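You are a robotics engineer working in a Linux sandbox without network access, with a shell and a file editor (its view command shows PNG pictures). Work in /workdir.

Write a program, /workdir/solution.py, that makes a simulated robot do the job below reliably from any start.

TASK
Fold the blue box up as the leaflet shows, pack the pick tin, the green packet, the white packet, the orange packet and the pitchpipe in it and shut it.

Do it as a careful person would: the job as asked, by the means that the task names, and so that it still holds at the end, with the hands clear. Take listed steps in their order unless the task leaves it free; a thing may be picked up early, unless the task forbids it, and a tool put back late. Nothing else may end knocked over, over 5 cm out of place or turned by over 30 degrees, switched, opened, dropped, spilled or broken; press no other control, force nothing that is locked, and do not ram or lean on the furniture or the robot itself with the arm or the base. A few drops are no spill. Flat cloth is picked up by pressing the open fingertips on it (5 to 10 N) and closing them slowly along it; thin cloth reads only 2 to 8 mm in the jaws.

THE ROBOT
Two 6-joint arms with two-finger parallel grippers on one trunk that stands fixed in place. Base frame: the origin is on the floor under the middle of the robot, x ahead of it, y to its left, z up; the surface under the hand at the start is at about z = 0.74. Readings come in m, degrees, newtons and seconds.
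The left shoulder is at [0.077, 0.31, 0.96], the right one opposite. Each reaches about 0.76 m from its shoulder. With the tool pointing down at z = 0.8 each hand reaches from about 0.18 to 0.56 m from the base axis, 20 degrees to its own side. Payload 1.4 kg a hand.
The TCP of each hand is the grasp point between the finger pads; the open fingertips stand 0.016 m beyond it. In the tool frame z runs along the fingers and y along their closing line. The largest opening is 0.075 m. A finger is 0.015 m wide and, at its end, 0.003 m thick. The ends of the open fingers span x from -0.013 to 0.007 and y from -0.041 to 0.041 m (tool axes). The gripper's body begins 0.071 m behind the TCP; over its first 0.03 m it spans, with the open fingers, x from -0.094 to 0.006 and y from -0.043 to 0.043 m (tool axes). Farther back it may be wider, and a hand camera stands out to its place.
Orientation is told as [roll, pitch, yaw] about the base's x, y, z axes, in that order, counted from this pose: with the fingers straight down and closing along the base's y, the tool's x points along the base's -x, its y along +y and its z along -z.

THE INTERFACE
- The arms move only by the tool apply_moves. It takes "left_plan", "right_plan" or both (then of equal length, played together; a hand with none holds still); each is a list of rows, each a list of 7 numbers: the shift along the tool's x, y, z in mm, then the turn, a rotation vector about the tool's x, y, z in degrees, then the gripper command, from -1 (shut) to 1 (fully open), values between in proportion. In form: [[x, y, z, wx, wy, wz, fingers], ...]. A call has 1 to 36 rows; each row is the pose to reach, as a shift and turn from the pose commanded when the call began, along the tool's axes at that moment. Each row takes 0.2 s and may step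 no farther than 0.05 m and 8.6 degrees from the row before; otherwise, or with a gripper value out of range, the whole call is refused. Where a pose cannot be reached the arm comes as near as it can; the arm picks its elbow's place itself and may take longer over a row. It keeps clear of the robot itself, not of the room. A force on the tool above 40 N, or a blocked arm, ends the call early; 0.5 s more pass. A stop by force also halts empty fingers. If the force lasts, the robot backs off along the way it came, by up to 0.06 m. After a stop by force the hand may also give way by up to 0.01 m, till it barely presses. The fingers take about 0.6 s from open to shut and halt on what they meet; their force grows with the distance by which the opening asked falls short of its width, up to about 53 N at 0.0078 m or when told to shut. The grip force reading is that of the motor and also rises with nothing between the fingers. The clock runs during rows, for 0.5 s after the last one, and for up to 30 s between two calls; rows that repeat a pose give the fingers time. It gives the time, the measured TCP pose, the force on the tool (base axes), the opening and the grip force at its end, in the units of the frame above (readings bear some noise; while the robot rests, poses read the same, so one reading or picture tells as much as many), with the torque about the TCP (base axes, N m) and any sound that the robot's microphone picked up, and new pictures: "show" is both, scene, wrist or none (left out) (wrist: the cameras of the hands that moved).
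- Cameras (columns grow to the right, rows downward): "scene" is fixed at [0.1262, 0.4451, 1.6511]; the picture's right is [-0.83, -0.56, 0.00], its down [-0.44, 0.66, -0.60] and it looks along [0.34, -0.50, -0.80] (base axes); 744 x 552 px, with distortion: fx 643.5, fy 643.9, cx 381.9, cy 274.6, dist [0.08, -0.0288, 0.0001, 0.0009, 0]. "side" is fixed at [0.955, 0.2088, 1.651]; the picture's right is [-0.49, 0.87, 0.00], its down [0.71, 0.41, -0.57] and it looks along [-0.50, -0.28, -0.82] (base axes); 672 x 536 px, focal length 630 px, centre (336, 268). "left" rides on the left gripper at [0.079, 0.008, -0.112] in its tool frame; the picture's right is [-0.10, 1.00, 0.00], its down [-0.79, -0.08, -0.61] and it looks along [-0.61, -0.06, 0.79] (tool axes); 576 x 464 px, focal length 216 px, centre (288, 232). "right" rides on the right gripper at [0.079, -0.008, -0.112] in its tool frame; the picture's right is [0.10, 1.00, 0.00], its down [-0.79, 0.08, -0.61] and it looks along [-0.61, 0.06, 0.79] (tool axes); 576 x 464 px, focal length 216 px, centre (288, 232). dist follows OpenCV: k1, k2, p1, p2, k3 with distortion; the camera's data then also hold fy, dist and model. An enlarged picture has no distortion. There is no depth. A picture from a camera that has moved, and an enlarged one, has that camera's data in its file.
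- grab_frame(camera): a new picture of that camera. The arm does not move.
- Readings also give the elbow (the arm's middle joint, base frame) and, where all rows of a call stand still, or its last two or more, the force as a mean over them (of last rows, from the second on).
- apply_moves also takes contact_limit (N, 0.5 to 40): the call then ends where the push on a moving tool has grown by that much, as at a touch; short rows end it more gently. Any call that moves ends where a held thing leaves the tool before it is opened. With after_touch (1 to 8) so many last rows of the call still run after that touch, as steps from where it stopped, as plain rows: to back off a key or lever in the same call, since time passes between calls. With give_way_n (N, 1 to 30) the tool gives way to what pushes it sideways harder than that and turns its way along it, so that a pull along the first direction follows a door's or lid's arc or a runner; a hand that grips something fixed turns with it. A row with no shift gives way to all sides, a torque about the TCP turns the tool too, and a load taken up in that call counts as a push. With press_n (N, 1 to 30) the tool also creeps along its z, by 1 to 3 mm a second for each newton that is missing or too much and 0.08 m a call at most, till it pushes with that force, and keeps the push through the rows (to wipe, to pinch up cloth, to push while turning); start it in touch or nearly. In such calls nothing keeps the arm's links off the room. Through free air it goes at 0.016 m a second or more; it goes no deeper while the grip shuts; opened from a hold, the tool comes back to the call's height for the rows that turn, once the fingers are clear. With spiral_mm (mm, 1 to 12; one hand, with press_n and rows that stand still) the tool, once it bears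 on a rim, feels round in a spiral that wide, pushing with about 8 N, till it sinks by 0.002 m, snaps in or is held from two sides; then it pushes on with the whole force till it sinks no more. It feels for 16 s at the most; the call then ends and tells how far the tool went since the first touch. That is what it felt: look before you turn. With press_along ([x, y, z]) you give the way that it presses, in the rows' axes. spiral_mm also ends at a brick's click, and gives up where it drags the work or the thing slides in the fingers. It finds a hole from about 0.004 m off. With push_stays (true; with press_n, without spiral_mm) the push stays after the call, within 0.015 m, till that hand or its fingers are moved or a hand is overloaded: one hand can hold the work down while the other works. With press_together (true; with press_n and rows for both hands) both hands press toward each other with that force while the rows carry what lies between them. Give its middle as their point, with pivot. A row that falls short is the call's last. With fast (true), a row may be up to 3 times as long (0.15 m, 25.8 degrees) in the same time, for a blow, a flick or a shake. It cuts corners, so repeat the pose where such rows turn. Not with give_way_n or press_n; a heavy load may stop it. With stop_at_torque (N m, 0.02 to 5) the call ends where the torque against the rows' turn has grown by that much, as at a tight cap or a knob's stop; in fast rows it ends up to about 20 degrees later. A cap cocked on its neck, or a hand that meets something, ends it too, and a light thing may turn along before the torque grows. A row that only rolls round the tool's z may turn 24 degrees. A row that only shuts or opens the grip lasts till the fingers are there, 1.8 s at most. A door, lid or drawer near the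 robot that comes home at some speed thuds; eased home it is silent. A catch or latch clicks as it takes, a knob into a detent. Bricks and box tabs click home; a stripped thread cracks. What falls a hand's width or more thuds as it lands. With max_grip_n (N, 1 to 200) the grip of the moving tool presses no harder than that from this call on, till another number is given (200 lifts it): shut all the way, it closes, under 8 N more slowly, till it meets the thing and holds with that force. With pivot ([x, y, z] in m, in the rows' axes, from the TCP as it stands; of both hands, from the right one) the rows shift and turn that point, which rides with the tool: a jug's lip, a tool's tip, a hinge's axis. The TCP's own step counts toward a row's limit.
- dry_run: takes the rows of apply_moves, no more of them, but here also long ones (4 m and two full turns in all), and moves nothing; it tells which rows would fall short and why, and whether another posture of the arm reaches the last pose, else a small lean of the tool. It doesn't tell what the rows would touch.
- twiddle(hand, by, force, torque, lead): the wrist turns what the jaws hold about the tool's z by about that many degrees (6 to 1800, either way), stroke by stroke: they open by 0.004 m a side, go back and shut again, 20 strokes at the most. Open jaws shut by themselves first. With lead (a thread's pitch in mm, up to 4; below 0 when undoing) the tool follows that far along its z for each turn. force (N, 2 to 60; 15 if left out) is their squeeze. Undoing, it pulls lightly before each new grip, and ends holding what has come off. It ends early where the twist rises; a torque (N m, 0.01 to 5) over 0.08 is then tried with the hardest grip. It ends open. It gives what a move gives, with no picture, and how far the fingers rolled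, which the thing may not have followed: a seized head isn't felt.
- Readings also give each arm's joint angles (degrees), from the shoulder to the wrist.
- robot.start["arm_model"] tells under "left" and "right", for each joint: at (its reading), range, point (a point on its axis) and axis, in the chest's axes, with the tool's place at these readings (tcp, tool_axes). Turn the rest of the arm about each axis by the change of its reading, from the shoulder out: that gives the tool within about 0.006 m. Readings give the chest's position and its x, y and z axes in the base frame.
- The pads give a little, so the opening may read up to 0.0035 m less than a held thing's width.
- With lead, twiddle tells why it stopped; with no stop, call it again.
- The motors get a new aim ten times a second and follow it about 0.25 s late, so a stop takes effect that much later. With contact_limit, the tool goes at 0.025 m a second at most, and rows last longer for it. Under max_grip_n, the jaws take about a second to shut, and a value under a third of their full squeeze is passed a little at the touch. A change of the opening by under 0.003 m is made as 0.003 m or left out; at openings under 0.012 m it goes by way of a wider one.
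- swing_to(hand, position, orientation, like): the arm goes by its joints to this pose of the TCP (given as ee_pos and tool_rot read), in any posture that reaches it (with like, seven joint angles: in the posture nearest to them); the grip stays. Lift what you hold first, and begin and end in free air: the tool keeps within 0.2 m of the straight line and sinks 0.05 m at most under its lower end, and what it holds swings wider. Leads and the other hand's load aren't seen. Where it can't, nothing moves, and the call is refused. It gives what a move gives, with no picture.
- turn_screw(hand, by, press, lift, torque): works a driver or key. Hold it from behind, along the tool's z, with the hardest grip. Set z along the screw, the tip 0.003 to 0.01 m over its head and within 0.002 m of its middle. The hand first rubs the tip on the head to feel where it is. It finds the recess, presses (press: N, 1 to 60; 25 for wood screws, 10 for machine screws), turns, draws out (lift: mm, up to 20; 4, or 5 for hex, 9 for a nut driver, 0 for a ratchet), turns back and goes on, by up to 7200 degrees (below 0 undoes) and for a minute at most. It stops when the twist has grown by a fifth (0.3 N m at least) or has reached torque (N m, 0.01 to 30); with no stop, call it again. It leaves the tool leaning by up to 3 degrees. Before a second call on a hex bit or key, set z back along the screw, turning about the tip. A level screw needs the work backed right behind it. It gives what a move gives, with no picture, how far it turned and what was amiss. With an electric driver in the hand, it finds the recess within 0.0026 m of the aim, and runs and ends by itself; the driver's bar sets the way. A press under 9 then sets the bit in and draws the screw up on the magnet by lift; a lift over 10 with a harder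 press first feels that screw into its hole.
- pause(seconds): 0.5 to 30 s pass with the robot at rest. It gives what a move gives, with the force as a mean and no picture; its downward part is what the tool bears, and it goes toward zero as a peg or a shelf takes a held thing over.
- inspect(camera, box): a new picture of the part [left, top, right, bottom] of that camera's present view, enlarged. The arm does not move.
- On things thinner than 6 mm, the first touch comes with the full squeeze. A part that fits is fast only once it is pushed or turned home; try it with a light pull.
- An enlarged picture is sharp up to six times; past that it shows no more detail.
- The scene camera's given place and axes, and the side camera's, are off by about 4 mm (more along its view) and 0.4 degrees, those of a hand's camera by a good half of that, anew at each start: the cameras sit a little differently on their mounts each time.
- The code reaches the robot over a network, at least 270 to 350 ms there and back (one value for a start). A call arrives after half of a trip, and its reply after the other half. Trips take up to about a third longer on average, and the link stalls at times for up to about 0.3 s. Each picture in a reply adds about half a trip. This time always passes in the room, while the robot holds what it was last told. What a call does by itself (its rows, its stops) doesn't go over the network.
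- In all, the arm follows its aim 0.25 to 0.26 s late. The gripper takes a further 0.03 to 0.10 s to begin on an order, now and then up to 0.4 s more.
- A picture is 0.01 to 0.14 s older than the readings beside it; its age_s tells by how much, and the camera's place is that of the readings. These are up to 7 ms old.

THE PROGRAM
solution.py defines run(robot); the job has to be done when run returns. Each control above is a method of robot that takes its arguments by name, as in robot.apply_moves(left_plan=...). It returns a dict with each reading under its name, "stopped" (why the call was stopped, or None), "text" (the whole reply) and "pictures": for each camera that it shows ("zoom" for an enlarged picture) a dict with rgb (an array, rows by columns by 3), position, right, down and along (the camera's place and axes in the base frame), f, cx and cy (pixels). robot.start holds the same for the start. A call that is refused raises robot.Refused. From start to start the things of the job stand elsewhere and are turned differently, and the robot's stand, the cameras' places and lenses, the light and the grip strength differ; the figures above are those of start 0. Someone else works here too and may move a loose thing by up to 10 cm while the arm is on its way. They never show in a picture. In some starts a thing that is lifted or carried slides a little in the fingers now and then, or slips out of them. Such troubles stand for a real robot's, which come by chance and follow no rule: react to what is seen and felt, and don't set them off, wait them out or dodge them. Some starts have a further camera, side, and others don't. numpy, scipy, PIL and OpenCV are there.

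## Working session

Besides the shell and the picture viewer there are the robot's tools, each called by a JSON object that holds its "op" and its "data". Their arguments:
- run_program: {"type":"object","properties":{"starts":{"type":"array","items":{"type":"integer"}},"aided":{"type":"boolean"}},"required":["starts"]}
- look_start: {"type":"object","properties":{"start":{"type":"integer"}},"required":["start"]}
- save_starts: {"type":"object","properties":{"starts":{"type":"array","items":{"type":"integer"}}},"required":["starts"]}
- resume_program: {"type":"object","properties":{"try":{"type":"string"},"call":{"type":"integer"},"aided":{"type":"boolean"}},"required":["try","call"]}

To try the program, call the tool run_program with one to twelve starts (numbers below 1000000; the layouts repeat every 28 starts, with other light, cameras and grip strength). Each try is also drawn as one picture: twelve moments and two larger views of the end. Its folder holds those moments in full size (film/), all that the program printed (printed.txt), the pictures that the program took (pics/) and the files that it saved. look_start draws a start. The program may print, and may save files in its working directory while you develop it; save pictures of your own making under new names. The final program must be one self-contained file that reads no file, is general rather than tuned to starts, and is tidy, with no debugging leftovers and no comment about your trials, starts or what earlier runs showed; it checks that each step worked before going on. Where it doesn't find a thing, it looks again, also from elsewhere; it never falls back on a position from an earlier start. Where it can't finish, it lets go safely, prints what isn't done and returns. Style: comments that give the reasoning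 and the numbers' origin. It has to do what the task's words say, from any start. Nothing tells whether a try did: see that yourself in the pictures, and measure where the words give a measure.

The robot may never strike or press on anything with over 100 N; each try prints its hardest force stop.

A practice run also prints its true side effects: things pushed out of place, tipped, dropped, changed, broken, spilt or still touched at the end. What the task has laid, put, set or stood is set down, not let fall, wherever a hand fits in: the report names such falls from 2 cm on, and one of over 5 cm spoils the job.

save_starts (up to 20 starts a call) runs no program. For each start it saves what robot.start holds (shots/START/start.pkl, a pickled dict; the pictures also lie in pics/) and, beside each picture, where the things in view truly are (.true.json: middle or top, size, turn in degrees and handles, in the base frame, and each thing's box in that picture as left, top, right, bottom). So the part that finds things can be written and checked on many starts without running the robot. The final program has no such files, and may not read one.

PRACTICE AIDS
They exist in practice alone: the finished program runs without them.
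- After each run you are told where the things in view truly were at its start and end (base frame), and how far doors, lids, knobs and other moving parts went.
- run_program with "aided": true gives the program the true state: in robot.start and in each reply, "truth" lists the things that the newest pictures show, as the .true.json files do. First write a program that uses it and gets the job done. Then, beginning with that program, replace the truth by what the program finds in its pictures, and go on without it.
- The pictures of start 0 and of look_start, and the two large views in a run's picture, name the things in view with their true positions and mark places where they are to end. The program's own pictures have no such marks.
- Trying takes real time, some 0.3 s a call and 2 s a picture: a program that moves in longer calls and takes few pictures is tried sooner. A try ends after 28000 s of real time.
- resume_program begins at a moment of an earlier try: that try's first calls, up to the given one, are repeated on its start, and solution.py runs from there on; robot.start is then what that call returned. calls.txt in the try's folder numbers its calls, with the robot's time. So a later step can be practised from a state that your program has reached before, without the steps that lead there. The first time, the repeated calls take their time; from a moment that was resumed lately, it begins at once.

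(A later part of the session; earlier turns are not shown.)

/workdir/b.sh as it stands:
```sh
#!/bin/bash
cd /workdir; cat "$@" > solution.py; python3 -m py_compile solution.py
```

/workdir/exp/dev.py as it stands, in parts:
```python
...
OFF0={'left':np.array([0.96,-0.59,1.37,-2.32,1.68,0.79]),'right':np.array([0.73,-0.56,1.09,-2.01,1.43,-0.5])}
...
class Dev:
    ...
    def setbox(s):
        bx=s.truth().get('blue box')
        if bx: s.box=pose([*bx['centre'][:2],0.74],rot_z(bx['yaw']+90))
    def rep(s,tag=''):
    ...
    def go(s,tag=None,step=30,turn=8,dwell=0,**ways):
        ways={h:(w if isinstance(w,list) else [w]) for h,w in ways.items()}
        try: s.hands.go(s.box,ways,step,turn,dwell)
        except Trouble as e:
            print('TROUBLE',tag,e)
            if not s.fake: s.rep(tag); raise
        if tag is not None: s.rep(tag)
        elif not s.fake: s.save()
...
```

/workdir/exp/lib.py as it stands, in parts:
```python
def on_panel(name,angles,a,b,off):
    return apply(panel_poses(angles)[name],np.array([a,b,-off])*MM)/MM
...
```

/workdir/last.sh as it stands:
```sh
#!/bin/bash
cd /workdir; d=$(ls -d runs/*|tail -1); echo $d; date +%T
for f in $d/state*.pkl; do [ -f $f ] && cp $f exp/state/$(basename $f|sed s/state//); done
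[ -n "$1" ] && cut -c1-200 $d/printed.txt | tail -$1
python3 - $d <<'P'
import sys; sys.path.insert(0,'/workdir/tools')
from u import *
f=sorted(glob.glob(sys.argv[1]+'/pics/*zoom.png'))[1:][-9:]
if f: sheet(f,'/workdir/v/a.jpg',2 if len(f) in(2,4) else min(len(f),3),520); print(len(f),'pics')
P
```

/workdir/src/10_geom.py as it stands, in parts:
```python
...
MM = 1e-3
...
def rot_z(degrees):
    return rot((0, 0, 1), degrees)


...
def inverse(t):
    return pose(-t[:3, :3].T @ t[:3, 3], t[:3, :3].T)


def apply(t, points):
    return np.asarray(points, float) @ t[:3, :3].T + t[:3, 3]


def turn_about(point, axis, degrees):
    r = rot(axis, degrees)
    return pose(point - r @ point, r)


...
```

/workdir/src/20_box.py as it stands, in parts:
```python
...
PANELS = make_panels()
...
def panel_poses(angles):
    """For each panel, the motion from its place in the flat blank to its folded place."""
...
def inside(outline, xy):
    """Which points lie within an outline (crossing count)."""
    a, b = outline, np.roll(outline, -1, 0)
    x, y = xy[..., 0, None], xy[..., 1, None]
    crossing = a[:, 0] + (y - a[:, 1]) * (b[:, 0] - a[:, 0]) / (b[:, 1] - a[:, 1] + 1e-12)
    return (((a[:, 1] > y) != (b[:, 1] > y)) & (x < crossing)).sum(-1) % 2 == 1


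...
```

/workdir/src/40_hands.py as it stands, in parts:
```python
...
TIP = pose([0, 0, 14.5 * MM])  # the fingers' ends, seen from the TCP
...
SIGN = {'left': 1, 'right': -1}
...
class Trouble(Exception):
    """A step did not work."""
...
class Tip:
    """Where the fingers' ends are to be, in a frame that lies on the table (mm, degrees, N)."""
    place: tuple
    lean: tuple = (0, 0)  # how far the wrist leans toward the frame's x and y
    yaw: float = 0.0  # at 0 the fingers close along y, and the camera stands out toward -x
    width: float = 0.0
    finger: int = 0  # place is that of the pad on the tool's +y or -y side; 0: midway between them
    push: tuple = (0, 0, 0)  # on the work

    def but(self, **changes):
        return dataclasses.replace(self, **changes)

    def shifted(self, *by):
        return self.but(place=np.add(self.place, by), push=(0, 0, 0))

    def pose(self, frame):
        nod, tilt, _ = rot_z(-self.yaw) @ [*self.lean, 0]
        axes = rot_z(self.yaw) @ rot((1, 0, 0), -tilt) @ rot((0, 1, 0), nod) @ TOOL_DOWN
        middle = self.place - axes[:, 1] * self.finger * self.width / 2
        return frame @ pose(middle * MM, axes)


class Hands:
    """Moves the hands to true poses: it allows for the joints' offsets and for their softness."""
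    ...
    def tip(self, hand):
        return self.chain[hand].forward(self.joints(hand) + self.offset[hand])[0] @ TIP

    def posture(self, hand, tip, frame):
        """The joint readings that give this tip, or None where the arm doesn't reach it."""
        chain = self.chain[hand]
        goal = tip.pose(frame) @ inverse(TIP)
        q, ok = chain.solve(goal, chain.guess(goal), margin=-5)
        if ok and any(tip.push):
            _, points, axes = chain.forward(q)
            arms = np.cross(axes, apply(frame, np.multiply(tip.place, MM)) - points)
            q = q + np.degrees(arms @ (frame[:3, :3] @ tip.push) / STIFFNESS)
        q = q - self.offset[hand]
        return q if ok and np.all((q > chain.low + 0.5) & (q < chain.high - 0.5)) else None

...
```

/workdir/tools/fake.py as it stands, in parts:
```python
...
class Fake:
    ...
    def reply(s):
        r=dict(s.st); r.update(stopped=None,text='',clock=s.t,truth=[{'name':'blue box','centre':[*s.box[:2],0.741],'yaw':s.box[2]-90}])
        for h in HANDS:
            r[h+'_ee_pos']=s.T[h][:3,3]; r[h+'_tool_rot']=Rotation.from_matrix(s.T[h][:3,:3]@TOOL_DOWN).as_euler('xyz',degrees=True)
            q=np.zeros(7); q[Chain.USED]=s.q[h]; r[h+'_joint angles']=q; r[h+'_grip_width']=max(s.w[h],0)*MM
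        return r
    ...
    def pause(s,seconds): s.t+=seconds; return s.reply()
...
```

```bash
cd /workdir && cat src/30_vision.py tools/fake.py tools/u.py; cat runs/039_start0/printed.txt; ls runs/039_start0 runs/039_start0/pics
```

```text
# --------------------------------------------------------------------------- pictures

class View:
    """A picture with its camera. `pose` has the picture's right, down and along as its axes."""

    def __init__(self, picture, name=''):
        self.name, self.rgb = name, np.asarray(picture['rgb'])
        axes = np.array([picture['right'], picture['down'], picture['along']]).T
        self.pose = pose(picture['position'], Rotation.from_matrix(axes).as_matrix())
        self.focal = np.array([picture['f'], picture.get('fy', picture['f'])])
        # The given centre counts from the picture's corner, array indices from a pixel's middle.
        self.centre = np.array([picture['cx'], picture['cy']]) - 0.5
        self.dist = np.array(picture.get('dist', np.zeros(5)), float)
        smooth = cv2.GaussianBlur(self.rgb.astype(np.float32), (0, 0), 0.7)
        self.smooth = smooth
        self.blue = smooth[..., 2] - smooth[..., 0]
        self.tint = self.blue / (smooth.sum(2) + 20)
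        grey = (np.abs(self.tint) < 0.07).astype(np.uint8)
        grey = cv2.morphologyEx(grey, cv2.MORPH_OPEN, np.ones((5, 5), np.uint8))
        self.hidden = cv2.dilate(grey, np.ones((5, 5), np.uint8)).astype(np.float32)

    def pixels(self, local):
        """Pixels of points given in the camera's own frame."""
        xy = local[..., :2] / np.maximum(local[..., 2:], 1e-3)
        if self.dist.any():
            k1, k2, p1, p2, k3 = self.dist
            x, y = xy[..., 0], xy[..., 1]
            r = np.minimum(x * x + y * y, 1.5)
            s = 1 + r * (k1 + r * (k2 + r * k3))
            xy = np.stack([x * s + 2 * p1 * x * y + p2 * (r + 2 * x * x),
                           y * s + p1 * (r + 2 * y * y) + 2 * p2 * x * y], -1)
        return xy * self.focal + self.centre

    def project(self, points):
        return self.pixels(apply(inverse(self.pose), points))

    def rays(self, pixels):
        """Directions, in the camera's own frame, of the rays through these pixels."""
        pixels = np.asarray(pixels, float)
        xy = (pixels - self.centre) / self.focal
        ones = np.ones(xy.shape[:-1] + (1,))
        for _ in range(5 if self.dist.any() else 0):
            xy = xy + (pixels - self.pixels(np.concatenate([xy, ones], -1))) / self.focal
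        return np.concatenate([xy, ones], -1)

    def on_level(self, pixels, z):
        """Where the rays through these pixels meet the level z."""
        d = self.rays(pixels) @ self.pose[:3, :3].T
        return self.pose[:3, 3] + d * ((z - self.pose[2, 3]) / d[..., 2:])

    def within(self, pixels, margin=2):
        size = np.array(self.rgb.shape[1::-1])
        return np.all((pixels > margin) & (pixels < size - 1 - margin), -1)


def sample(image, pixels):
    """Interpolated values at an array of pixels (rows x columns x 2)."""
    pixels = np.asarray(pixels, np.float32)
    return cv2.remap(image, pixels[..., 0], pixels[..., 1], cv2.INTER_LINEAR,
                     borderMode=cv2.BORDER_REPLICATE)


def first_hit(to_camera, rays):
    """Index and depth of the panel whose face each ray meets first (-1: none)."""
    depth, index = np.full(len(rays), np.inf), np.full(len(rays), -1)
    for i, (name, t) in enumerate(to_camera.items()):
        back = inverse(t)
        eye, d = back[:3, 3], rays @ t[:3, :3]
        face = CARD * MM if eye[2] > 0 else 0.0
        along = (face - eye[2]) / (d[:, 2] + 1e-12)
        xy = eye[:2] + along[:, None] * d[:, :2]
        hit = (along > 0) & (along < depth) & inside(PANELS[name][3], xy)
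        if name == 'floor':
            hit &= ~(inside(SLOTS[0], xy) | inside(SLOTS[1], xy))
        depth[hit], index[hit] = along[hit], i
    return index, depth


def visible_rims(view, to_camera):
    """The rim points at which the picture should turn from blue to something else."""
    names, points, pixels, normals, cut_width = [], [], [], [], []
    for i, (name, t) in enumerate(to_camera.items()):
        rim, outward, cut = RIMS[name]
        eye = inverse(t)[:3, 3]
        up = np.array([0, 0, math.copysign(CARD / 2 * MM, eye[2])])
        local = apply(t, rim + up)
        at = view.pixels(local)
        along = view.pixels(apply(t, rim + up + 0.001 * np.cross(outward, [0, 0, 1]))) - at
        normal = unit(along[:, ::-1] * [1, -1] + 1e-9)
        out = ((view.pixels(apply(t, rim + up + 0.001 * outward)) - at) * normal).sum(1)
        normal *= np.sign(out)[:, None]
        width = ((view.pixels(apply(t, rim - up)) - at) * normal).sum(1)
        keep = view.within(at, 4) & (local[:, 2] > 0.03) & (np.abs(out) > 0.12)
        names.append(np.full(keep.sum(), i))
        points.append((rim + up)[keep])
        pixels.append(at[keep])
        normals.append(normal[keep])
        cut_width.append(np.where(cut, width, 0)[keep])
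    names, points, pixels, normals, cut_width = map(np.concatenate, (names, points, pixels, normals, cut_width))
    own = first_hit(to_camera, view.rays(pixels - 1.2 * normals))[0] == names
    free = first_hit(to_camera, view.rays(pixels + 2.0 * normals))[0] < 0
    free &= first_hit(to_camera, view.rays(pixels + 4.0 * normals))[0] < 0
    keep = own & (free | (cut_width > 2.0))
    return names[keep], points[keep], pixels[keep], normals[keep]


def find_rims(view, pixels, normals, reach):
    """How far along each normal the blue ends (px), and whether that was found."""
    steps = np.arange(-reach - 2, reach + 2.01, 0.5)
    line = pixels[:, None] + steps[None, :, None] * normals[:, None]
    blue, tint, hidden = (sample(image, line) for image in (view.blue, view.tint, view.hidden))
    fall = blue[:, 2:-4 - 0] - blue[:, 6:]
    fall = blue[:, 2:-6] - blue[:, 6:-2]
    before = blue[:, :-8]
    good = (tint[:, :-8] > 0.12) & (fall > 0.35 * before) & (hidden[:, 4:-4] + hidden[:, 8:] < 0.1)
    good[:, 1:-1] &= (fall[:, 1:-1] >= fall[:, :-2]) & (fall[:, 1:-1] >= fall[:, 2:])
    good[:, [0, -1]] = False
    offsets = steps[4:-4]
    best = np.argmin(np.where(good, np.abs(offsets), 1e9), 1).clip(1, len(offsets) - 2)
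    rows = np.arange(len(pixels))
    a, b, c = (fall[rows, best + k] for k in (-1, 0, 1))
    fine = np.clip(0.25 * (a - c) / (a - 2 * b + c - 1e-6), -0.25, 0.25)
    return offsets[best] + fine, good[rows, best]
"""kinematic stand-in for the robot: reach and clearance of the planned moves"""
import sys,pickle,numpy as np
sys.path.insert(0,'/workdir')
from scipy.spatial import cKDTree
import solution as S
from solution import *
def hand_points(w):
    P=[]
    for d,t in ((0,2.5),(8,3.7),(15,4.7),(22,6),(30,7),(40,11),(50,15),(60,20),(70,24),(85,24)):
        for x in np.linspace(max(-95,-6-.93*d),6,2+int(d/10)):
            for s in(1,-1):
                for y in(w/2,w/2+t): P.append((x,s*y,-d))
    for d in(85,100,115):
        for x in np.linspace(-95,6,7):
            for y in np.linspace(-45,45,7): P.append((x,y,-d))
    for d in range(115,200,15):
        for a in np.arange(0,6.28,.52): P.append((-45+30*np.cos(a),30*np.sin(a),-d))
    for x in range(-10,80,15):
        for y in(-10,10): P.append((x,y,-145))
    for x in(62,82,102):
        for y in(-24,0,24):
            for d in(118,140,160): P.append((x,y,-d))
    return np.array(P)*MM
_n=len(hand_points(0)); NP=[_n-39-78-147,_n-39-78,_n-39,_n]
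SPH=unit(np.array([(x,y,z) for x in(-1,0,1) for y in(-1,0,1) for z in(-1,0,1) if (x,y,z)!=(0,0,0)],float))
def body(ch,q,w):
    T,p,ax=ch.forward(q); P=[apply(T@TIP,hand_points(w))]
    for c in [p[4],p[3]]+[p[3]+(p[2]-p[3])*k for k in(.2,.4,.6,.8,1)]: P.append(c+SPH*0.036)
    return np.vstack(P)
def boxdist(P,lo,hi):
    return np.linalg.norm(np.maximum(np.maximum(np.array(lo)-P,P-np.array(hi)),0),axis=1).min()*1000
class Fake:
    fake=1
    class Refused(Exception): pass
    def __init__(s,start=0,box=None,off=(0,0)):
        s.st=pickle.load(open(f'/workdir/shots/{start}/start.pkl','rb')); s.ch={h:Chain(s.st,h) for h in HANDS}
        s.T={h:read_pose(s.st,h) for h in HANDS}; s.q={h:np.array(s.st[h+'_joint angles'])[Chain.USED] for h in HANDS}; s.w={h:75 for h in HANDS}
        s.box=box or (0.43,-0.06,5); s.off=off; s.t=0; s.reset(); s.start=s.reply(); s.verbose=True; s.log=[]
    def reset(s): s.m={k:999 for k in('hands','beam','brush','wall','joint','low')}
    def reply(s):
        r=dict(s.st); r.update(stopped=None,text='',clock=s.t,truth=[{'name':'blue box','centre':[*s.box[:2],0.741],'yaw':s.box[2]-90}])
        for h in HANDS:
            r[h+'_ee_pos']=s.T[h][:3,3]; r[h+'_tool_rot']=Rotation.from_matrix(s.T[h][:3,:3]@TOOL_DOWN).as_euler('xyz',degrees=True)
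            q=np.zeros(7); q[Chain.USED]=s.q[h]; r[h+'_joint angles']=q; r[h+'_grip_width']=max(s.w[h],0)*MM
        return r
    def check(s):
        B={h:body(s.ch[h],s.q[h]+OFF0[h],s.w[h]) for h in HANDS}; A=np.vstack(list(B.values())); ox,oy=s.off
        new=dict(hands=cKDTree(B['left']).query(B['right'])[0].min()*1000,
          beam=min(min(boxdist(B[h][:NP[1]],(-.1,-.5,0),(.158,.5,.85)),boxdist(apply(s.T[h],[[.079,0,-.112]]),(-.1,-.5,0),(.155,.5,.85))-31) for h in HANDS),
          brush=min(boxdist(A,(.385+ox,.243+oy,.85),(.425+ox,.53+oy,.93)),boxdist(A,(.3+ox,.29+oy,0),(1,1,.85))),
          wall=(A[:,1].min()+.45-oy)*1000, low=(min(b[NP[0]:,2].min() for b in B.values())-.74)*1000,
          joint=min(min((s.q[h]-s.ch[h].low).min(),(s.ch[h].high-s.q[h]).min()) for h in HANDS))
        if new['hands']<s.m['hands']:
            dd,ii=cKDTree(B['left']).query(B['right']); j=dd.argmin(); part=lambda i:'finger' if i<NP[0] else 'body' if i<NP[1] else 'neck' if i<NP[2] else 'cam' if i<NP[3] else 'J5' if i<NP[3]+26 else 'arm'
            s.where=f"[l {part(ii[j])} r {part(j)} at {(apply(inverse(pose([*s.box[:2],.74],rot_z(s.box[2]))),B['right'][j])*1000).round().astype(int)}]"
        for k,v in new.items(): s.m[k]=min(s.m[k],v)
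    def apply_moves(s,**kw):
        T0=dict(s.T); n=len(kw.get('left_plan') or kw['right_plan'])
        for k in range(n):
            ch=False
            for h in HANDS:
                if h+'_plan' in kw:
                    r=kw[h+'_plan'][k]; T=T0[h]@pose(np.array(r[:3])*MM,rot_vec(r[3:6])); g=gap(T,s.T[h])
                    assert g[0]<0.05 and g[1]<8.6,g
                    s.T[h]=T; s.w[h]=(r[6]+1)*37.5; s.q[h],ok=s.ch[h].solve(T,s.q[h],0)
                    if not ok: s.m['joint']=-1
                    ch|=g[0]>1e-5 or g[1]>1e-3
            if ch: s.check()
        s.t+=n*.2+.9
        return s.reply()
    def pause(s,seconds): s.t+=seconds; return s.reply()
    def report(s,tag):
        lim=dict(hands=35,beam=10,brush=25,wall=25,joint=5,low=12)
        bad=' '.join(f'{k}:{v:.0f}' for k,v in s.m.items() if v<lim[k])
        if s.verbose and bad: print(f'  {s.t:.0f}s',tag,bad,s.where if 'hands' in bad else '')
        s.log.append((tag,dict(s.m))); s.reset()
if __name__=='__main__':
    import os; os.chdir('/tmp')
    for box,off in eval(sys.argv[1]):
        print(box,off); f=Fake(0,box,off); S.run(f); print('  time',round(f.t))
import json,glob,pickle,numpy as np,cv2
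def loadpic(png):
    p=json.load(open(png[:-4]+'.json'))
    for k in('position','right','down','along'): p[k]=np.array(p[k])
    p['rgb']=cv2.imread(png)[:,:,::-1].copy()
    return p
def proj(p,X):
    d=np.asarray(X,float)-p['position']
    z=d@p['along']; x=d@p['right']/z; y=d@p['down']/z
    if p.get('dist') is not None:
        k1,k2,p1,p2,k3=p['dist']; r=x*x+y*y; s=1+r*(k1+r*(k2+r*k3))
        x,y=x*s+2*p1*x*y+p2*(r+2*x*x), y*s+p1*(r+2*y*y)+2*p2*x*y
    return np.stack([p['f']*x+p['cx'],p.get('fy',p['f'])*y+p['cy']],-1)
def mosaic(pics,X):
    out=np.zeros(X.shape[:2]+(3,),np.uint8)
    for p in pics:
        uv=proj(p,X).astype(np.float32)-0.5
        h,w=p['rgb'].shape[:2]
        m=(uv[...,0]>1)&(uv[...,0]<w-2)&(uv[...,1]>1)&(uv[...,1]<h-2)
        im=cv2.remap(p['rgb'],uv[...,0],uv[...,1],cv2.INTER_CUBIC)
        out[m]=im[m]
    return out
def truth(i):
    th={}
    for f in glob.glob(f'/workdir/shots/{i}/pics/*.true.json'):
        for t in json.load(open(f))['things']: th[t['name']]=t
    return th
def sheet(files,out,cols=2,w=None):
    ims=[cv2.imread(f) if isinstance(f,str) else f for f in files]
    w=w or max(i.shape[1] for i in ims)
    ims=[cv2.resize(i,(w,int(i.shape[0]*w/i.shape[1])),interpolation=cv2.INTER_AREA) for i in ims]
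    h=max(i.shape[0] for i in ims)
    ims=[np.pad(i,((0,h-i.shape[0]),(0,0),(0,0))) for i in ims]
    while len(ims)%cols: ims.append(ims[0]*0)
    cv2.imwrite(out,np.vstack([np.hstack(ims[k:k+cols]) for k in range(0,len(ims),cols)]))
resync left
102 start  r(-142,-45,79)w72F(2,1,-1) box(-1,-3,2)-1/0 
106 pinch  l(2,84,2)w2F(4,-3,12) r(-139,-45,79)w0F(-2,0,0) box(-0,-2,1)0/0  ls:88
107 entry  l(2,84,2)w2F(2,-2,11) r(-185,-44,2)w0F(0,0,2) box(-0,-2,1)0/0 
108 a  l(3,84,2)w2F(3,-2,12) r(-159,-47,30)w0F(-4,0,-2) box(3,-1,1)2/0  inner:21 top:8 front:7
109 b  l(3,84,2)w2F(2,-2,12) r(-106,-46,77)w0F(-6,-1,1) box(4,-1,1)2/0  inner:31 top:13 front:43
110 c  l(3,84,2)w2F(3,-2,11) r(-65,-46,69)w20F(-6,0,4) box(4,-1,1)2/0  inner:22 top:9 rfe:93 front:91
111 (78, 95, -8, 45, 6, 35, 2, 3)  l(3,84,2)w2F(2,-1,11) r(-71,-45,58)w45F(-4,-1,10) box(4,-1,1)2/0  top:30 rfe:101 inner:33 lfe:94 rs:74
112 (80, 105, -5, 55, 8, 35, 2, 4)  l(3,84,2)w2F(2,-1,12) r(-73,-45,51)w55F(-2,0,11) box(4,-1,1)2/0  top:51 rfe:109 lfe:95 rs:81
113 (82, 118, -5, 55, 8, 35, 2, 4)  l(3,84,2)w2F(2,-1,11) r(-75,-44,39)w55F(1,-1,8) box(4,-1,1)2/0  rfe:92 top:88 front:89 lfe:92 rs:89
115 (84, 135, -3, 50, 7, 35, 2, 2)  l(3,84,2)w2F(2,-1,12) r(-70,-44,30)w50F(-1,0,8) box(4,-1,1)2/0  rfe:90 top:93 inner:47 lfe:90
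117 f  l(2,85,2)w2F(0,-2,10) r(-59,-43,23)w30F(-1,0,4) box(2,-1,1)1/0  inner:51
119 g  l(2,85,2)w2F(1,-1,10) r(-62,-42,21)w16F(-2,3,18)   top:82 inner:82
121 off  l(2,85,2)w2F(1,0,12) r(-68,-55,89)w40F(1,0,-1)   inner:44 rfe:84 top:52 front:51 rs:74
runs/039_start0:
calls.txt
film
film.png
pics
printed.txt
solution.py
state102.pkl
state104.pkl
state105.pkl
state106.pkl
state107.pkl
state108.pkl
state109.pkl
state110.pkl
state111.pkl
state112.pkl
state113.pkl
state115.pkl
state117.pkl
state119.pkl
state121.pkl

runs/039_start0/pics:
138_zoom.json
138_zoom.png
151_zoom.json
151_zoom.png
153_zoom.json
153_zoom.png
155_zoom.json
155_zoom.png
158_zoom.json
158_zoom.png
160_zoom.json
160_zoom.png
```

View /workdir/v/a.jpg

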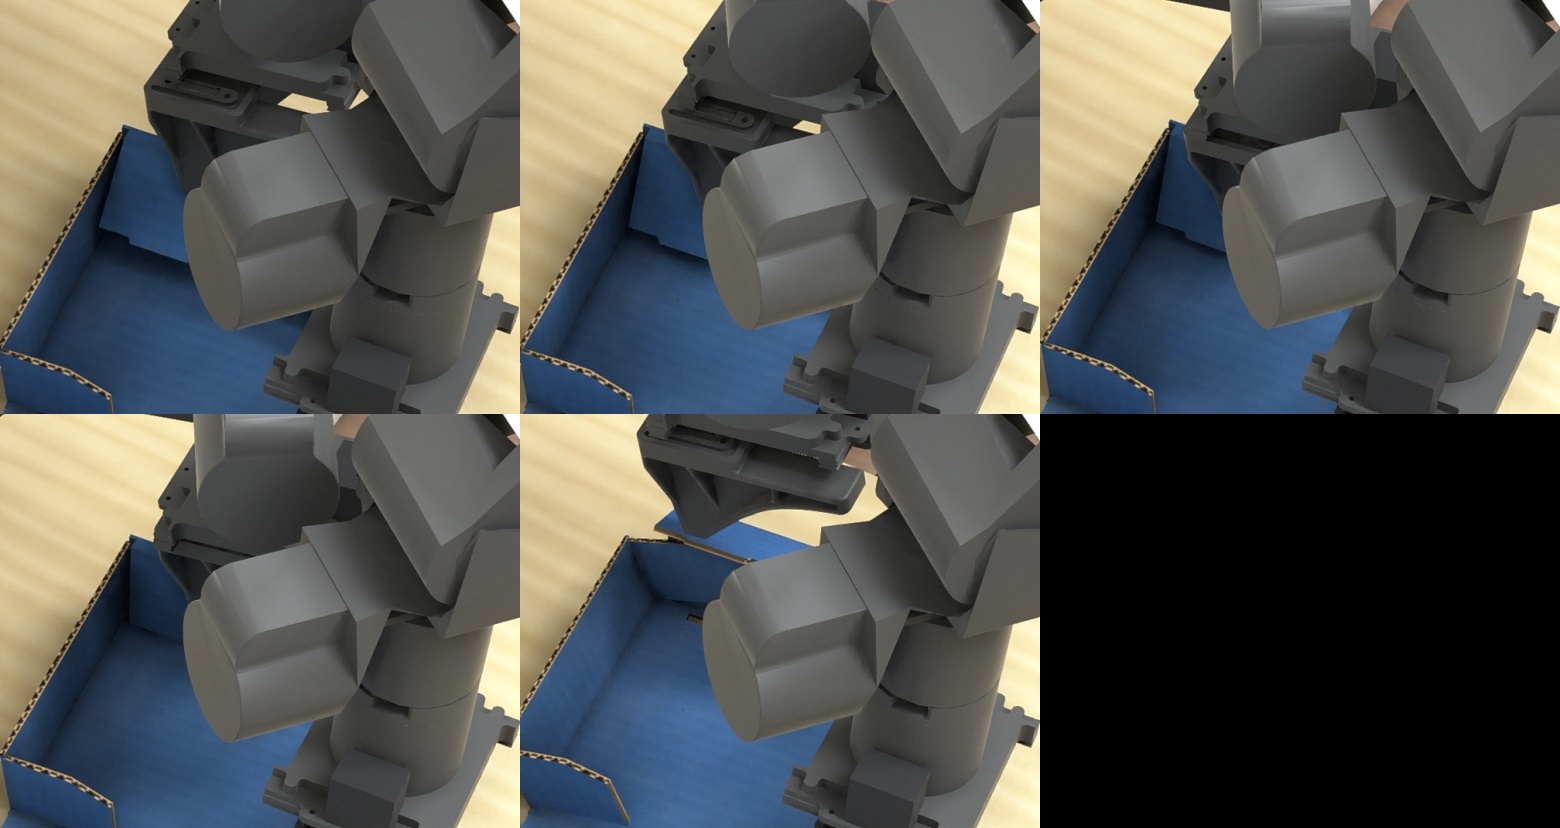

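View /workdir/start0/pics/000_scene.png

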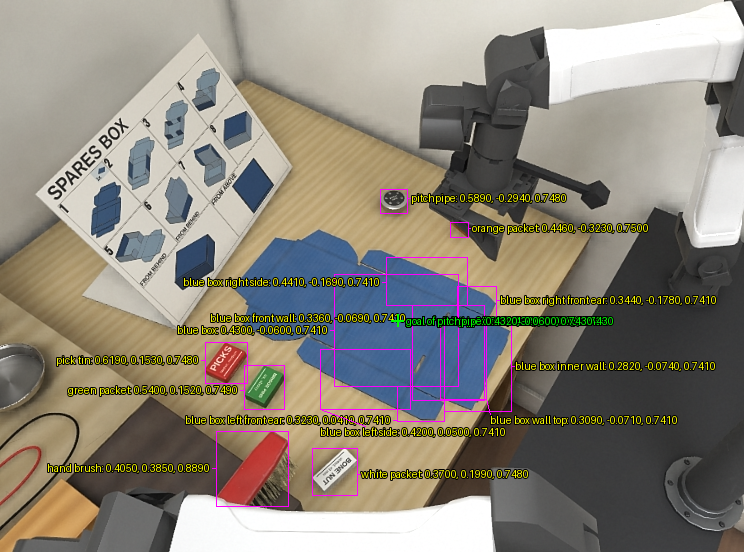

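```bash
cd /workdir && cat > exp/s5.py <<'E'
def run(robot):
    d=Dev(robot,118); H=d.hands; d.rep('start'); d.setbox()
    def O(z,w,lean=0,a=-73.5): return Tip((a,-45,z),(lean,-8),90,w,1)
    d.go('a',step=6,right=[O(20,22),O(8,25)])
    for z,w in ((8,21),(9,17),(10,13),(11,9),(11,4)):
        d.go((z,w),step=6,dwell=0.4,right=O(z,w))
    d.z('side',(-70,-20,20),130)
    d.go('shut',dwell=1,right=Tip((-68.5,-45,10),(0,-8),90,0)); d.z('side',(-70,-20,20),130)
    d.go('off',right=[Tip((-68,-45,12),(0,-8),90,40),Tip((-68,-55,90),(0,-8),90,40)]); d.z('side',(-70,-20,20),130)
E
./b.sh src/10_geom.py src/20_box.py src/40_hands.py exp/dev.py exp/lib.py exp/s5.py; tail -8 runs/039_start0/calls.txt | cut -c1-150
```

```text
115 249.3 s apply_moves
116 249.8 s inspect
117 251.2 s apply_moves
118 251.7 s inspect
119 254.5 s apply_moves
120 254.8 s inspect
121 257.1 s apply_moves
122 257.5 s inspect
```

{"op": "resume_program", "data": {"try": "runs/039_start0", "call": 118, "aided": true}}

```text
start 0: the program crashed; ended at 262 s after 5 calls; force stops 0; side effects: spares box is still touched; spares box front is still touched; spares box inner is still touched; spares box left side is still touched; picture: runs/040_start0/film.png
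truly, at the start (base frame, m): blue box middle [0.43, -0.06, 0.741], turned -85.0 degrees; pick tin middle [0.619, 0.153, 0.748], turned -83.0 degrees; blue box inside top [0.432, -0.06, 0.743], turned -85.0 degrees; green packet middle [0.54, 0.152, 0.749], turned 97.0 degrees; white packet middle [0.37, 0.199, 0.748], turned 78.0 degrees; orange packet middle [0.446, -0.323, 0.75], turned 163.0 degrees; pitchpipe middle [0.589, -0.294, 0.748], turned -115.0 degrees; hand brush middle [0.405, 0.385, 0.889], turned -88.0 degrees; blue box right front ear middle [0.344, -0.178, 0.741], turned to -0.0 degrees (shut 90.0, open 0.0); blue box wall top middle [0.309, -0.071, 0.741], turned to -0.0 degrees (shut 90.0, open 0.0); blue box inner wall middle [0.282, -0.074, 0.741], turned to 0.0 degrees (shut 90.0, open 0.0); blue box front wall middle [0.336, -0.069, 0.741], turned to -0.0 degrees (shut 90.0, open 0.0); blue box right side middle [0.441, -0.169, 0.741], turned to 0.0 degrees (shut 90.0, open 0.0); sponge middle [0.402, 0.675, 0.866]; blue box left front ear middle [0.323, 0.041, 0.741], turned to -0.0 degrees (shut 90.0, open 0.0); blue box left side middle [0.42, 0.05, 0.741], turned to 0.0 degrees (shut 90.0, open 0.0)
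truly, at the end (base frame, m): blue box middle [0.431, -0.085, 0.741], turned -84.0 degrees; pick tin middle [0.619, 0.153, 0.748], turned -83.0 degrees; blue box inside top [0.433, -0.085, 0.743], turned -84.0 degrees; green packet middle [0.54, 0.152, 0.749], turned 97.0 degrees; white packet middle [0.37, 0.199, 0.748], turned 78.0 degrees; orange packet middle [0.446, -0.323, 0.75], turned 163.0 degrees; pitchpipe middle [0.589, -0.294, 0.748], turned -115.0 degrees; blue box left side middle [0.421, 0.001, 0.765], turned to 89.1 degrees (shut 90.0, open 0.0); blue box right front ear middle [0.369, -0.15, 0.766], turned to 89.6 degrees (shut 90.0, open 0.0); blue box inner wall middle [0.366, -0.092, 0.767], turned to 108.8 degrees (shut 90.0, open 0.0); blue box front wall middle [0.36, -0.093, 0.765], turned to 89.9 degrees (shut 90.0, open 0.0); blue box wall top middle [0.363, -0.093, 0.79], turned to 71.4 degrees (shut 90.0, open 0.0); blue box left front ear middle [0.357, -0.035, 0.765], turned to 89.6 degrees (shut 90.0, open 0.0); blue box left back ear middle [0.497, -0.017, 0.765], turned to 80.2 degrees (shut 90.0, open 0.0); blue box right side middle [0.441, -0.172, 0.765], turned to 88.4 degrees (shut 90.0, open 0.0); blue box back wall middle [0.526, -0.075, 0.742], turned to 0.0 degrees (shut 90.0, open 0.0)
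truly, parts that move: blue box right front ear turns from 90 (shut) to 0 (open) degrees: -0 at the start, -0 to 109.1 on the way, 89.6 at the end; blue box wall top turns from 90 (shut) to 0 (open) degrees: -0 at the start, -0.7 to 93.7 on the way, 71.4 at the end; blue box inner wall turns from 90 (shut) to 0 (open) degrees: 0 at the start, 0 to 108.8 on the way, 108.8 at the end; blue box front wall turns from 90 (shut) to 0 (open) degrees: -0 at the start, -0 to 90.8 on the way, 89.9 at the end; blue box right side turns from 90 (shut) to 0 (open) degrees: 0 at the start, 0 to 89.6 on the way, 88.4 at the end; blue box left front ear turns from 90 (shut) to 0 (open) degrees: -0 at the start, -0 to 95.3 on the way, 89.6 at the end; blue box left side turns from 90 (shut) to 0 (open) degrees: 0 at the start, 0 to 89.4 on the way, 89.1 at the end; blue box left back ear turns from 90 (shut) to 0 (open) degrees: 80.2 at the start, 80.2 to 80.2 on the way, 80.2 at the end
118 start  l(2,85,2)w2F(1,-1,11) r(-59,-42,23)w30F(-2,-1,5) box(2,-1,1)1/0 
119 a  l(2,86,2)w2F(2,-1,11) r(-59,-42,12)w25F(0,1,6)   inner:64
120 (8, 21)  l(2,86,2)w2F(1,-1,11) r(-61,-41,11)w22F(2,1,9)   inner:69
121 (9, 17)  l(2,86,2)w2F(1,0,11) r(-62,-42,12)w19F(2,1,6)   inner:84 top:81
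122 (10, 13)  l(2,86,2)w2F(1,0,12) r(-63,-42,12)w16F(-5,0,5)   inner:96 top:74
TROUBLE (11, 9) stopped in row 3 (right hand): the held thing left the tool; the commanded pose is now the measured one
123 (11, 9)  l(3,85,4)w2F(0,0,3) r(-66,-41,12)w8F(0,2,2)   inner:109 top:71
Traceback (most recent call last):
  File "solution.py", line 424, in run
    d.go((z,w),step=6,dwell=0.4,right=O(z,w))
    ~~~~^^^^^^^^^^^^^^^^^^^^^^^^^^^^^^^^^^^^^
  File "solution.py", line 381, in go
    try: s.hands.go(s.box,ways,step,turn,dwell)
         ~~~~~~~~~~^^^^^^^^^^^^^^^^^^^^^^^^^^^^
  File "solution.py", line 308, in go
    self.play({h: r + [r[-1]] * round(dwell / 0.2) for h, r in rows.items()}, **options)
    ~~~~~~~~~^^^^^^^^^^^^^^^^^^^^^^^^^^^^^^^^^^^^^^^^^^^^^^^^^^^^^^^^^^^^^^^^^^^^^^^^^^^
  File "solution.py", line 324, in play
    raise Trouble(self.reply['stopped'] or 'an arm fell short')
<run_path>.Trouble: stopped in row 3 (right hand): the held thing left the tool; the commanded pose is now the measured one
```

```bash
cd /workdir && ./last.sh
```

```text
runs/040_start0
14:08:04
```

```bash
cd /workdir && cat > exp/s5.py <<'E'
def run(robot):
    d=Dev(robot,123); H=d.hands; print(robot.start['text'][:1500]); d.rep('start'); d.setbox()
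    d.go('shut',dwell=0.4,right=Tip((-68.5,-45,10),(0,-8),90,0)); print(H.reply['text'][:300]); d.z('side',(-70,-20,20),130)
    d.go('off',right=[Tip((-68,-45,12),(0,-8),90,40),Tip((-68,-55,90),(0,-8),90,40)]); d.z('side',(-70,-20,20),130)
    d.go('offl',left=[Tip((5,86.5,4),(-8,0),0,30),Tip((5,90,70),(-8,5),0,30),Tip((5,150,110),(-8,15),0,30)]); d.z('side',(0,0,20),200)
    d.go('offr',right=Tip((-68,-150,120),(0,-8),90,40)); d.z('side',(0,0,20),130); d.z('scene',(0,0,20),130)
E
./b.sh src/10_geom.py src/20_box.py src/40_hands.py exp/dev.py exp/lib.py exp/s5.py
```

```text
(no output)
```

{"op": "resume_program", "data": {"try": "runs/040_start0", "call": 123, "aided": true}}

```text
start 0: the program ran to its end; ended at 274 s after 9 calls; force stops 0; side effects: none; picture: runs/041_start0/film.png
truly, at the start (base frame, m): blue box middle [0.43, -0.06, 0.741], turned -85.0 degrees; pick tin middle [0.619, 0.153, 0.748], turned -83.0 degrees; blue box inside top [0.432, -0.06, 0.743], turned -85.0 degrees; green packet middle [0.54, 0.152, 0.749], turned 97.0 degrees; white packet middle [0.37, 0.199, 0.748], turned 78.0 degrees; orange packet middle [0.446, -0.323, 0.75], turned 163.0 degrees; pitchpipe middle [0.589, -0.294, 0.748], turned -115.0 degrees; hand brush middle [0.405, 0.385, 0.889], turned -88.0 degrees; blue box right front ear middle [0.344, -0.178, 0.741], turned to -0.0 degrees (shut 90.0, open 0.0); blue box wall top middle [0.309, -0.071, 0.741], turned to -0.0 degrees (shut 90.0, open 0.0); blue box inner wall middle [0.282, -0.074, 0.741], turned to 0.0 degrees (shut 90.0, open 0.0); blue box front wall middle [0.336, -0.069, 0.741], turned to -0.0 degrees (shut 90.0, open 0.0); blue box right side middle [0.441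, -0.169, 0.741], turned to 0.0 degrees (shut 90.0, open 0.0); sponge middle [0.402, 0.675, 0.866]; blue box left front ear middle [0.323, 0.041, 0.741], turned to -0.0 degrees (shut 90.0, open 0.0); blue box left side middle [0.42, 0.05, 0.741], turned to 0.0 degrees (shut 90.0, open 0.0)
truly, at the end (base frame, m): blue box middle [0.433, -0.092, 0.741], turned -82.0 degrees; pick tin middle [0.619, 0.153, 0.748], turned -83.0 degrees; blue box inside top [0.435, -0.092, 0.743], turned -82.0 degrees; green packet middle [0.54, 0.152, 0.749], turned 97.0 degrees; white packet middle [0.37, 0.199, 0.748], turned 78.0 degrees; orange packet middle [0.446, -0.323, 0.75], turned 163.0 degrees; pitchpipe middle [0.589, -0.294, 0.748], turned -115.0 degrees; blue box left side middle [0.422, -0.006, 0.765], turned to 88.9 degrees (shut 90.0, open 0.0); blue box right side middle [0.445, -0.179, 0.765], turned to 88.5 degrees (shut 90.0, open 0.0); blue box left back ear middle [0.497, -0.022, 0.765], turned to 80.2 degrees (shut 90.0, open 0.0); blue box left front ear middle [0.358, -0.044, 0.766], turned to 89.6 degrees (shut 90.0, open 0.0); blue box wall top middle [0.365, -0.101, 0.789], turned to 74.8 degrees (shut 90.0, open 0.0); blue box inner wall middle [0.369, -0.101, 0.767], turned to 104.0 degrees (shut 90.0, open 0.0); blue box front wall middle [0.362, -0.102, 0.765], turned to 89.6 degrees (shut 90.0, open 0.0); blue box right back ear middle [0.509, -0.143, 0.766], turned to 90.5 degrees (shut 90.0, open 0.0); blue box back wall middle [0.528, -0.079, 0.742], turned to 0.0 degrees (shut 90.0, open 0.0)
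truly, parts that move: blue box right front ear turns from 90 (shut) to 0 (open) degrees: -0 at the start, -0 to 90.8 on the way, 89.6 at the end; blue box wall top turns from 90 (shut) to 0 (open) degrees: -0 at the start, -0 to 93.7 on the way, 74.8 at the end; blue box inner wall turns from 90 (shut) to 0 (open) degrees: 0 at the start, 0 to 108.8 on the way, 104 at the end; blue box front wall turns from 90 (shut) to 0 (open) degrees: -0 at the start, -0 to 89.9 on the way, 89.6 at the end; blue box right side turns from 90 (shut) to 0 (open) degrees: 0 at the start, 0 to 89.6 on the way, 88.5 at the end; blue box left front ear turns from 90 (shut) to 0 (open) degrees: -0 at the start, -0 to 90 on the way, 89.6 at the end; blue box left side turns from 90 (shut) to 0 (open) degrees: 0 at the start, 0 to 89.4 on the way, 88.9 at the end; blue box left back ear turns from 90 (shut) to 0 (open) degrees: 80.2 at the start, 80.2 to 80.2 on the way, 80.2 at the end
clock: 261.9
left_ee_pos: [0.4216, 0.0042, 0.7596]
left_tool_rot: [-1.0, -5.5, 5.4]
left_ft_force: [-0.8, 0.2, 3.3]
left_mean force: [0.34, -0.46, 12.28]
left_torque: [-0.05, -0.44, 0.05]
left_grip_width: 0.0022
left_gripper_force: 53.1
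left_joint angles: [36.7, 58.6, 0.0, 67.1, 49.5, 93.0, 42.0]
left_elbow: [0.257, 0.153, 1.0971]
right_ee_pos: [0.3672, -0.1376, 0.7662]
right_tool_rot: [1.5, -9.1, 95.2]
right_ft_force: [-0.5, -0.3, 0.8]
right_mean force: [1.76, 1.39, 3.0]
right_torque: [-0.05, 0.22, -0.04]
right_grip_width: 0.0084
right_gripper_force: 52.6
right_joint angles: [30.1, 33.8, 0.0, 111.7, 32.0, 81.1, -65.0]
right_elbow: [0.2041, -0.2159, 1.179]
right joints allow a turn about the tool's z of: [190.0, -50.0]
chest position: [-0.0001, 0.0, 0.9601]
chest axes: [[1.0, 0.0, 0.0001], [0.0, 1.0, 0.0], [-0.0001, 0.0, 1.0]]
stopped in row 3 (right hand): the held thing left the tool; the commanded pose is now the measured one
123 start  l(3,85,4)w2F(-1,0,3) r(-66,-41,12)w8F(-1,0,1)  
124 shut  l(3,84,4)w2F(-1,1,2) r(-66,-43,12)w8F(3,3,5)  
clock: 263.6
left_ee_pos: [0.4217, 0.0043, 0.7597]
left_tool_rot: [-1.0, -5.5, 5.4]
left_ft_force: [-1.6, 0.9, 1.8]
left_mean force: [-0.28, 0.15, 2.0]
left_torque: [-0.01, -0.09, 0.06]
left_grip_width: 0.0022
left_gripper_force: 53.5
left_joint angles: [36.8, 58.6, 0.0, 67.1, 49.5, 93.0, 42.0]
left
126 off  l(3,84,4)w2F(1,0,2) r(-69,-56,90)w40F(-1,-1,-1)   top:74 inner:104
128 offl  l(6,153,108)w30F(5,-4,0) r(-69,-55,90)w40F(0,0,-1) box(1,-7,1)2/0 
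130 offr  l(6,153,107)w30F(3,-2,0) box(1,-7,1)2/0
```

```bash
cd /workdir && ./last.sh
```

```text
runs/041_start0
14:09:38
4 pics
```

View /workdir/v/a.jpg

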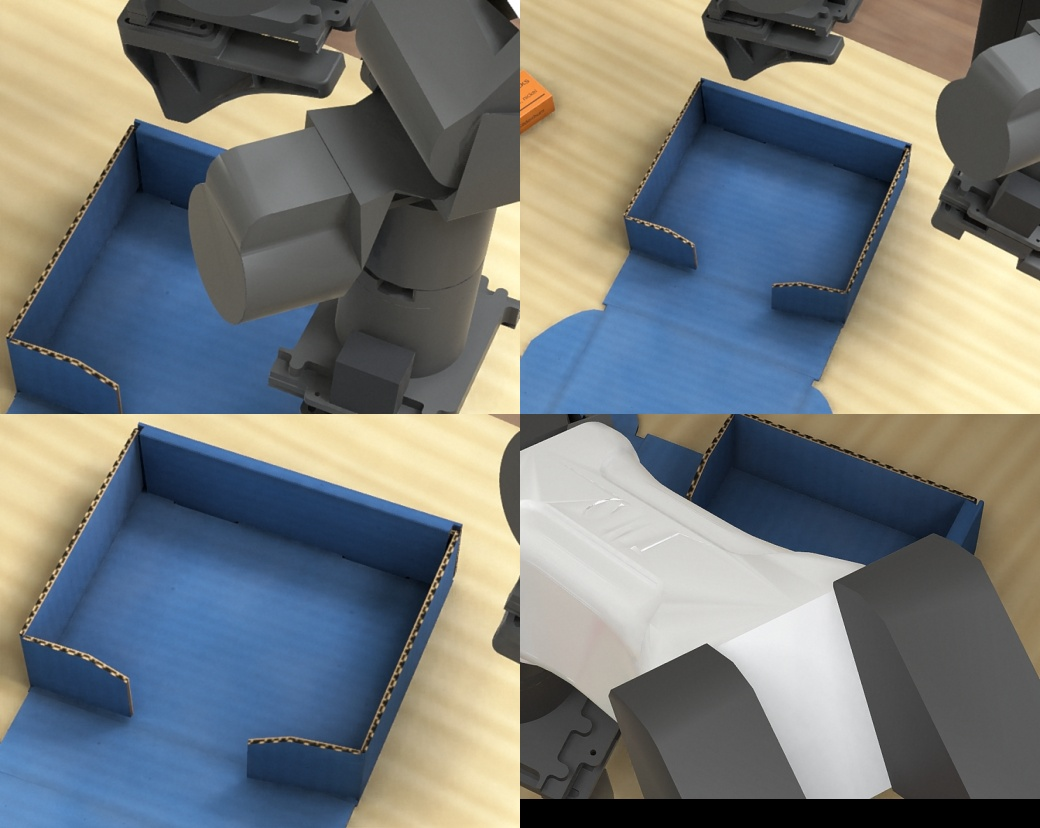

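```bash
cd /workdir
python3 - <<'E'
import re
s=open('src/40_hands.py').read()
s=s.replace("""    push: tuple = (0, 0, 0)  # on the work
""","""    push: tuple = (0, 0, 0)  # on the work
    carry: np.ndarray = None  # how the frame itself is to be moved, with the hand on it
""")
s=s.replace("""        return frame @ pose(middle * MM, axes)""","""        return (frame if self.carry is None else frame @ self.carry) @ pose(middle * MM, axes)""")
s=s.replace("arms = np.cross(axes, apply(frame, np.multiply(tip.place, MM)) - points)","arms = np.cross(axes, apply(goal @ TIP, [0, tip.finger * tip.width / 2 * MM, 0]) - points)")
s=s.replace("""                raise Trouble(self.reply['stopped'] or 'an arm fell short')""","""                if 'left the tool' not in (self.reply['stopped'] or ''):
                    raise Trouble(self.reply['stopped'] or 'an arm fell short')
                print('   (left the tool)')
                return""")
open('src/40_hands.py','w').write(s)
E
./b.sh src/10_geom.py src/20_box.py src/40_hands.py exp/dev.py exp/lib.py exp/s5.py
python3 - <<'E'
import sys; sys.path.insert(0,'/workdir/tools')
from fake import *
f=Fake(0); H=Hands(f); H.offset=OFF0
print(H.chain['right'].low,H.chain['right'].high)
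for h,y in(('right',-.17),('right',-.10),('left',0.0),('left',0.08)):
  print(h,y)
  for lean in(-50,-40,-20,0,10,20,30,40,50,60):
    xs=[x for x in np.arange(.1,.8,.01) if H.posture(h,Tip((0,0,35),(lean,0)),pose([x,y,.74])) is not None]
    print('  ',lean,(round(min(xs),2),round(max(xs),2)) if xs else None,end='')
  print()
E
tail -2 runs/041_start0/calls.txt
```

```text
[-148.  -88.    2.  -88.    2. -118.] [173. 118. 175.  88. 178. 118.]
right -0.17
   -50 (np.float64(0.13), np.float64(0.74))   -40 (np.float64(0.1), np.float64(0.7))   -20 (np.float64(0.1), np.float64(0.62))   0 (np.float64(0.1), np.float64(0.53))   10 (np.float64(0.1), np.float64(0.48))   20 (np.float64(0.1), np.float64(0.43))   30 (np.float64(0.1), np.float64(0.37))   40 (np.float64(0.1), np.float64(0.32))   50 (np.float64(0.1), np.float64(0.27))   60 (np.float64(0.1), np.float64(0.22))
right -0.1
   -50 (np.float64(0.11), np.float64(0.72))   -40 (np.float64(0.1), np.float64(0.68))   -20 (np.float64(0.1), np.float64(0.59))   0 (np.float64(0.1), np.float64(0.5))   10 (np.float64(0.1), np.float64(0.46))   20 (np.float64(0.1), np.float64(0.41))   30 (np.float64(0.1), np.float64(0.35))   40 (np.float64(0.1), np.float64(0.3))   50 (np.float64(0.1), np.float64(0.25))   60 (np.float64(0.1), np.float64(0.2))
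left 0.0
   -50 (np.float64(0.22), np.float64(0.67))   -40 (np.float64(0.2), np.float64(0.63))   -20 (np.float64(0.13), np.float64(0.54))   0 (np.float64(0.1), np.float64(0.45))   10 (np.float64(0.1), np.float64(0.4))   20 (np.float64(0.1), np.float64(0.36))   30 (np.float64(0.1), np.float64(0.31))   40 (np.float64(0.1), np.float64(0.25))   50 (np.float64(0.1), np.float64(0.2))   60 (np.float64(0.1), np.float64(0.15))
left 0.08
   -50 (np.float64(0.22), np.float64(0.71))   -40 (np.float64(0.19), np.float64(0.67))   -20 (np.float64(0.13), np.float64(0.59))   0 (np.float64(0.1), np.float64(0.5))   10 (np.float64(0.1), np.float64(0.45))   20 (np.float64(0.1), np.float64(0.4))   30 (np.float64(0.1), np.float64(0.34))   40 (np.float64(0.1), np.float64(0.29))   50 (np.float64(0.1), np.float64(0.24))   60 (np.float64(0.1), np.float64(0.19))
131 273.0 s inspect
132 273.5 s inspect
```

```bash
cd /workdir
cat >> exp/lib.py <<'E'
def pinch_side(d,h,a=5,nod=-8):
    s=SIGN[h]; H=d.hands
    t=Tip((a,s*87.5,3),(nod,s*5),0,30)
    d.go(**{h:[t.shifted(0,s*2,65),t.shifted(0,0,10)]})
    t=t.but(place=(a,s*86.5,6),lean=(nod,0),width=0)
    d.go('pinch',step=8,**{h:[t.but(width=16),t.but(width=10,push=(0,0,-10)),t.but(push=(0,0,-14))]},dwell=0.4)
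    return t
FINGERS=np.array([(x,s*np.interp(d,(0,22,30,40,60),(2.5,6,7,11,20)),-d) for d in range(0,61,2) for x in np.linspace(-6-.93*d,6,2+d//6) for s in(1,-1)])
def behind(name,angles,a,b,lean,force=0,names=None,yaw=0):
    """shut fingers that touch a panel's outer face, their end at (a,b) of the flat blank"""
    T=panel_poses(angles)[name]; t=Tip(apply(T,np.array([a,b,0])*MM)/MM,lean,yaw)
    P=apply(inverse(T)@t.pose(np.eye(4)),FINGERS*MM)
    m=np.any([inside(PANELS[n][3],P[:,:2]) for n in names or [name]],0)
    return t.but(place=t.place-T[:3,2]*P[m,2].max()/MM,push=force*T[:3,2])
E
cat > exp/s6.py <<'E'
def run(robot):
    d=Dev(robot,132); H=d.hands; d.rep('start'); d.setbox()
    t=pinch_side(d,'left',-12,-24)
    p=Tip((-65.5,-35,52),(-10,-15),30)
    d.go(right=[p.shifted(0,-20,40),p.shifted(0,0,5)])
    d.go('top',step=8,dwell=3,right=p.but(place=(-65.5,-35,50),push=(0,0,-16)))
    d.go('top off',right=[p.shifted(0,0,10),p.shifted(0,-90,50),Tip((60,-170,70),(-20,-30))])
    up=t.but(carry=pose((0,0,.022))@turn_about(np.array([-.07,0,0]),(0,1,0),-4))
    d.go('lift',step=15,left=up)
    d.box=pose((0.355,-0.075,0.74),rot_z(0))
    d.go('carry',left=up,right=Tip((100,-150,50),(-28,-40)))
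    d.z('side',(80,0,20),220)
    u=Tip((106,-72,4),(-28,-42))
    d.go('under',step=15,right=[u.shifted(0,-35,4),u])
    d.go('down',step=8,left=[t,t.but(push=(0,0,-16))]); d.z('side',(80,0,20),220)
    W=[behind('back',{'back':be},a,-70,(nod,-42),f) for be,a,nod,f in ((40,100,-22,2),(55,102,-14,3),(70,103,-6,4),(82,103,2,5),(91,103,6,6))]
    print([w.place.round() for w in W])
    d.go('55',step=8,right=W[:2]); d.go('82',step=8,right=W[2:4]); d.go('91',step=8,right=W[4],dwell=0.6); d.z('side',(80,0,60),220)
    d.go('back',step=15,right=[w.but(push=(0,0,0)) for w in W[3:0:-1]]+[W[1].shifted(0,-45,0),W[1].shifted(0,-70,60)]); d.z('side',(80,0,60),220)
    def inner(be,f=0,off=1,a=122): return Tip(on_panel('back',{'back':be},a,-50,-3-off),(-32,-20),push=(f*math.sin(math.radians(be)),0,-f*math.cos(math.radians(be))))
    d.go('over',right=[inner(75).shifted(0,-70,50),inner(75).shifted(0,0,30),inner(65)])
    d.go('lay',step=10,dwell=2,right=[inner(45,1),inner(25,3),inner(10,4),inner(0,8)])
    d.go('laid',step=15,right=[inner(20),inner(50),inner(60).shifted(0,-60,60)]); d.z('side',(80,0,30),220)
    robot.pause(seconds=5)
E
./b.sh src/10_geom.py src/20_box.py src/40_hands.py exp/dev.py exp/lib.py exp/s6.py; python3 tools/fake.py "[((.433,-.092,8),(0,0))]"
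```

```text
(0.433, -0.092, 8) (0, 0)
  11s top hands:7 [l J5 r body at [-24  21 185]]
  14s top off hands:8 [l J5 r body at [-24  21 190]]
[array([122., -70., -14.]), array([113., -70.,   9.]), array([ 97., -70.,  26.]), array([ 85., -70.,  31.]), array([ 78., -70.,  33.])]
  time 47
```

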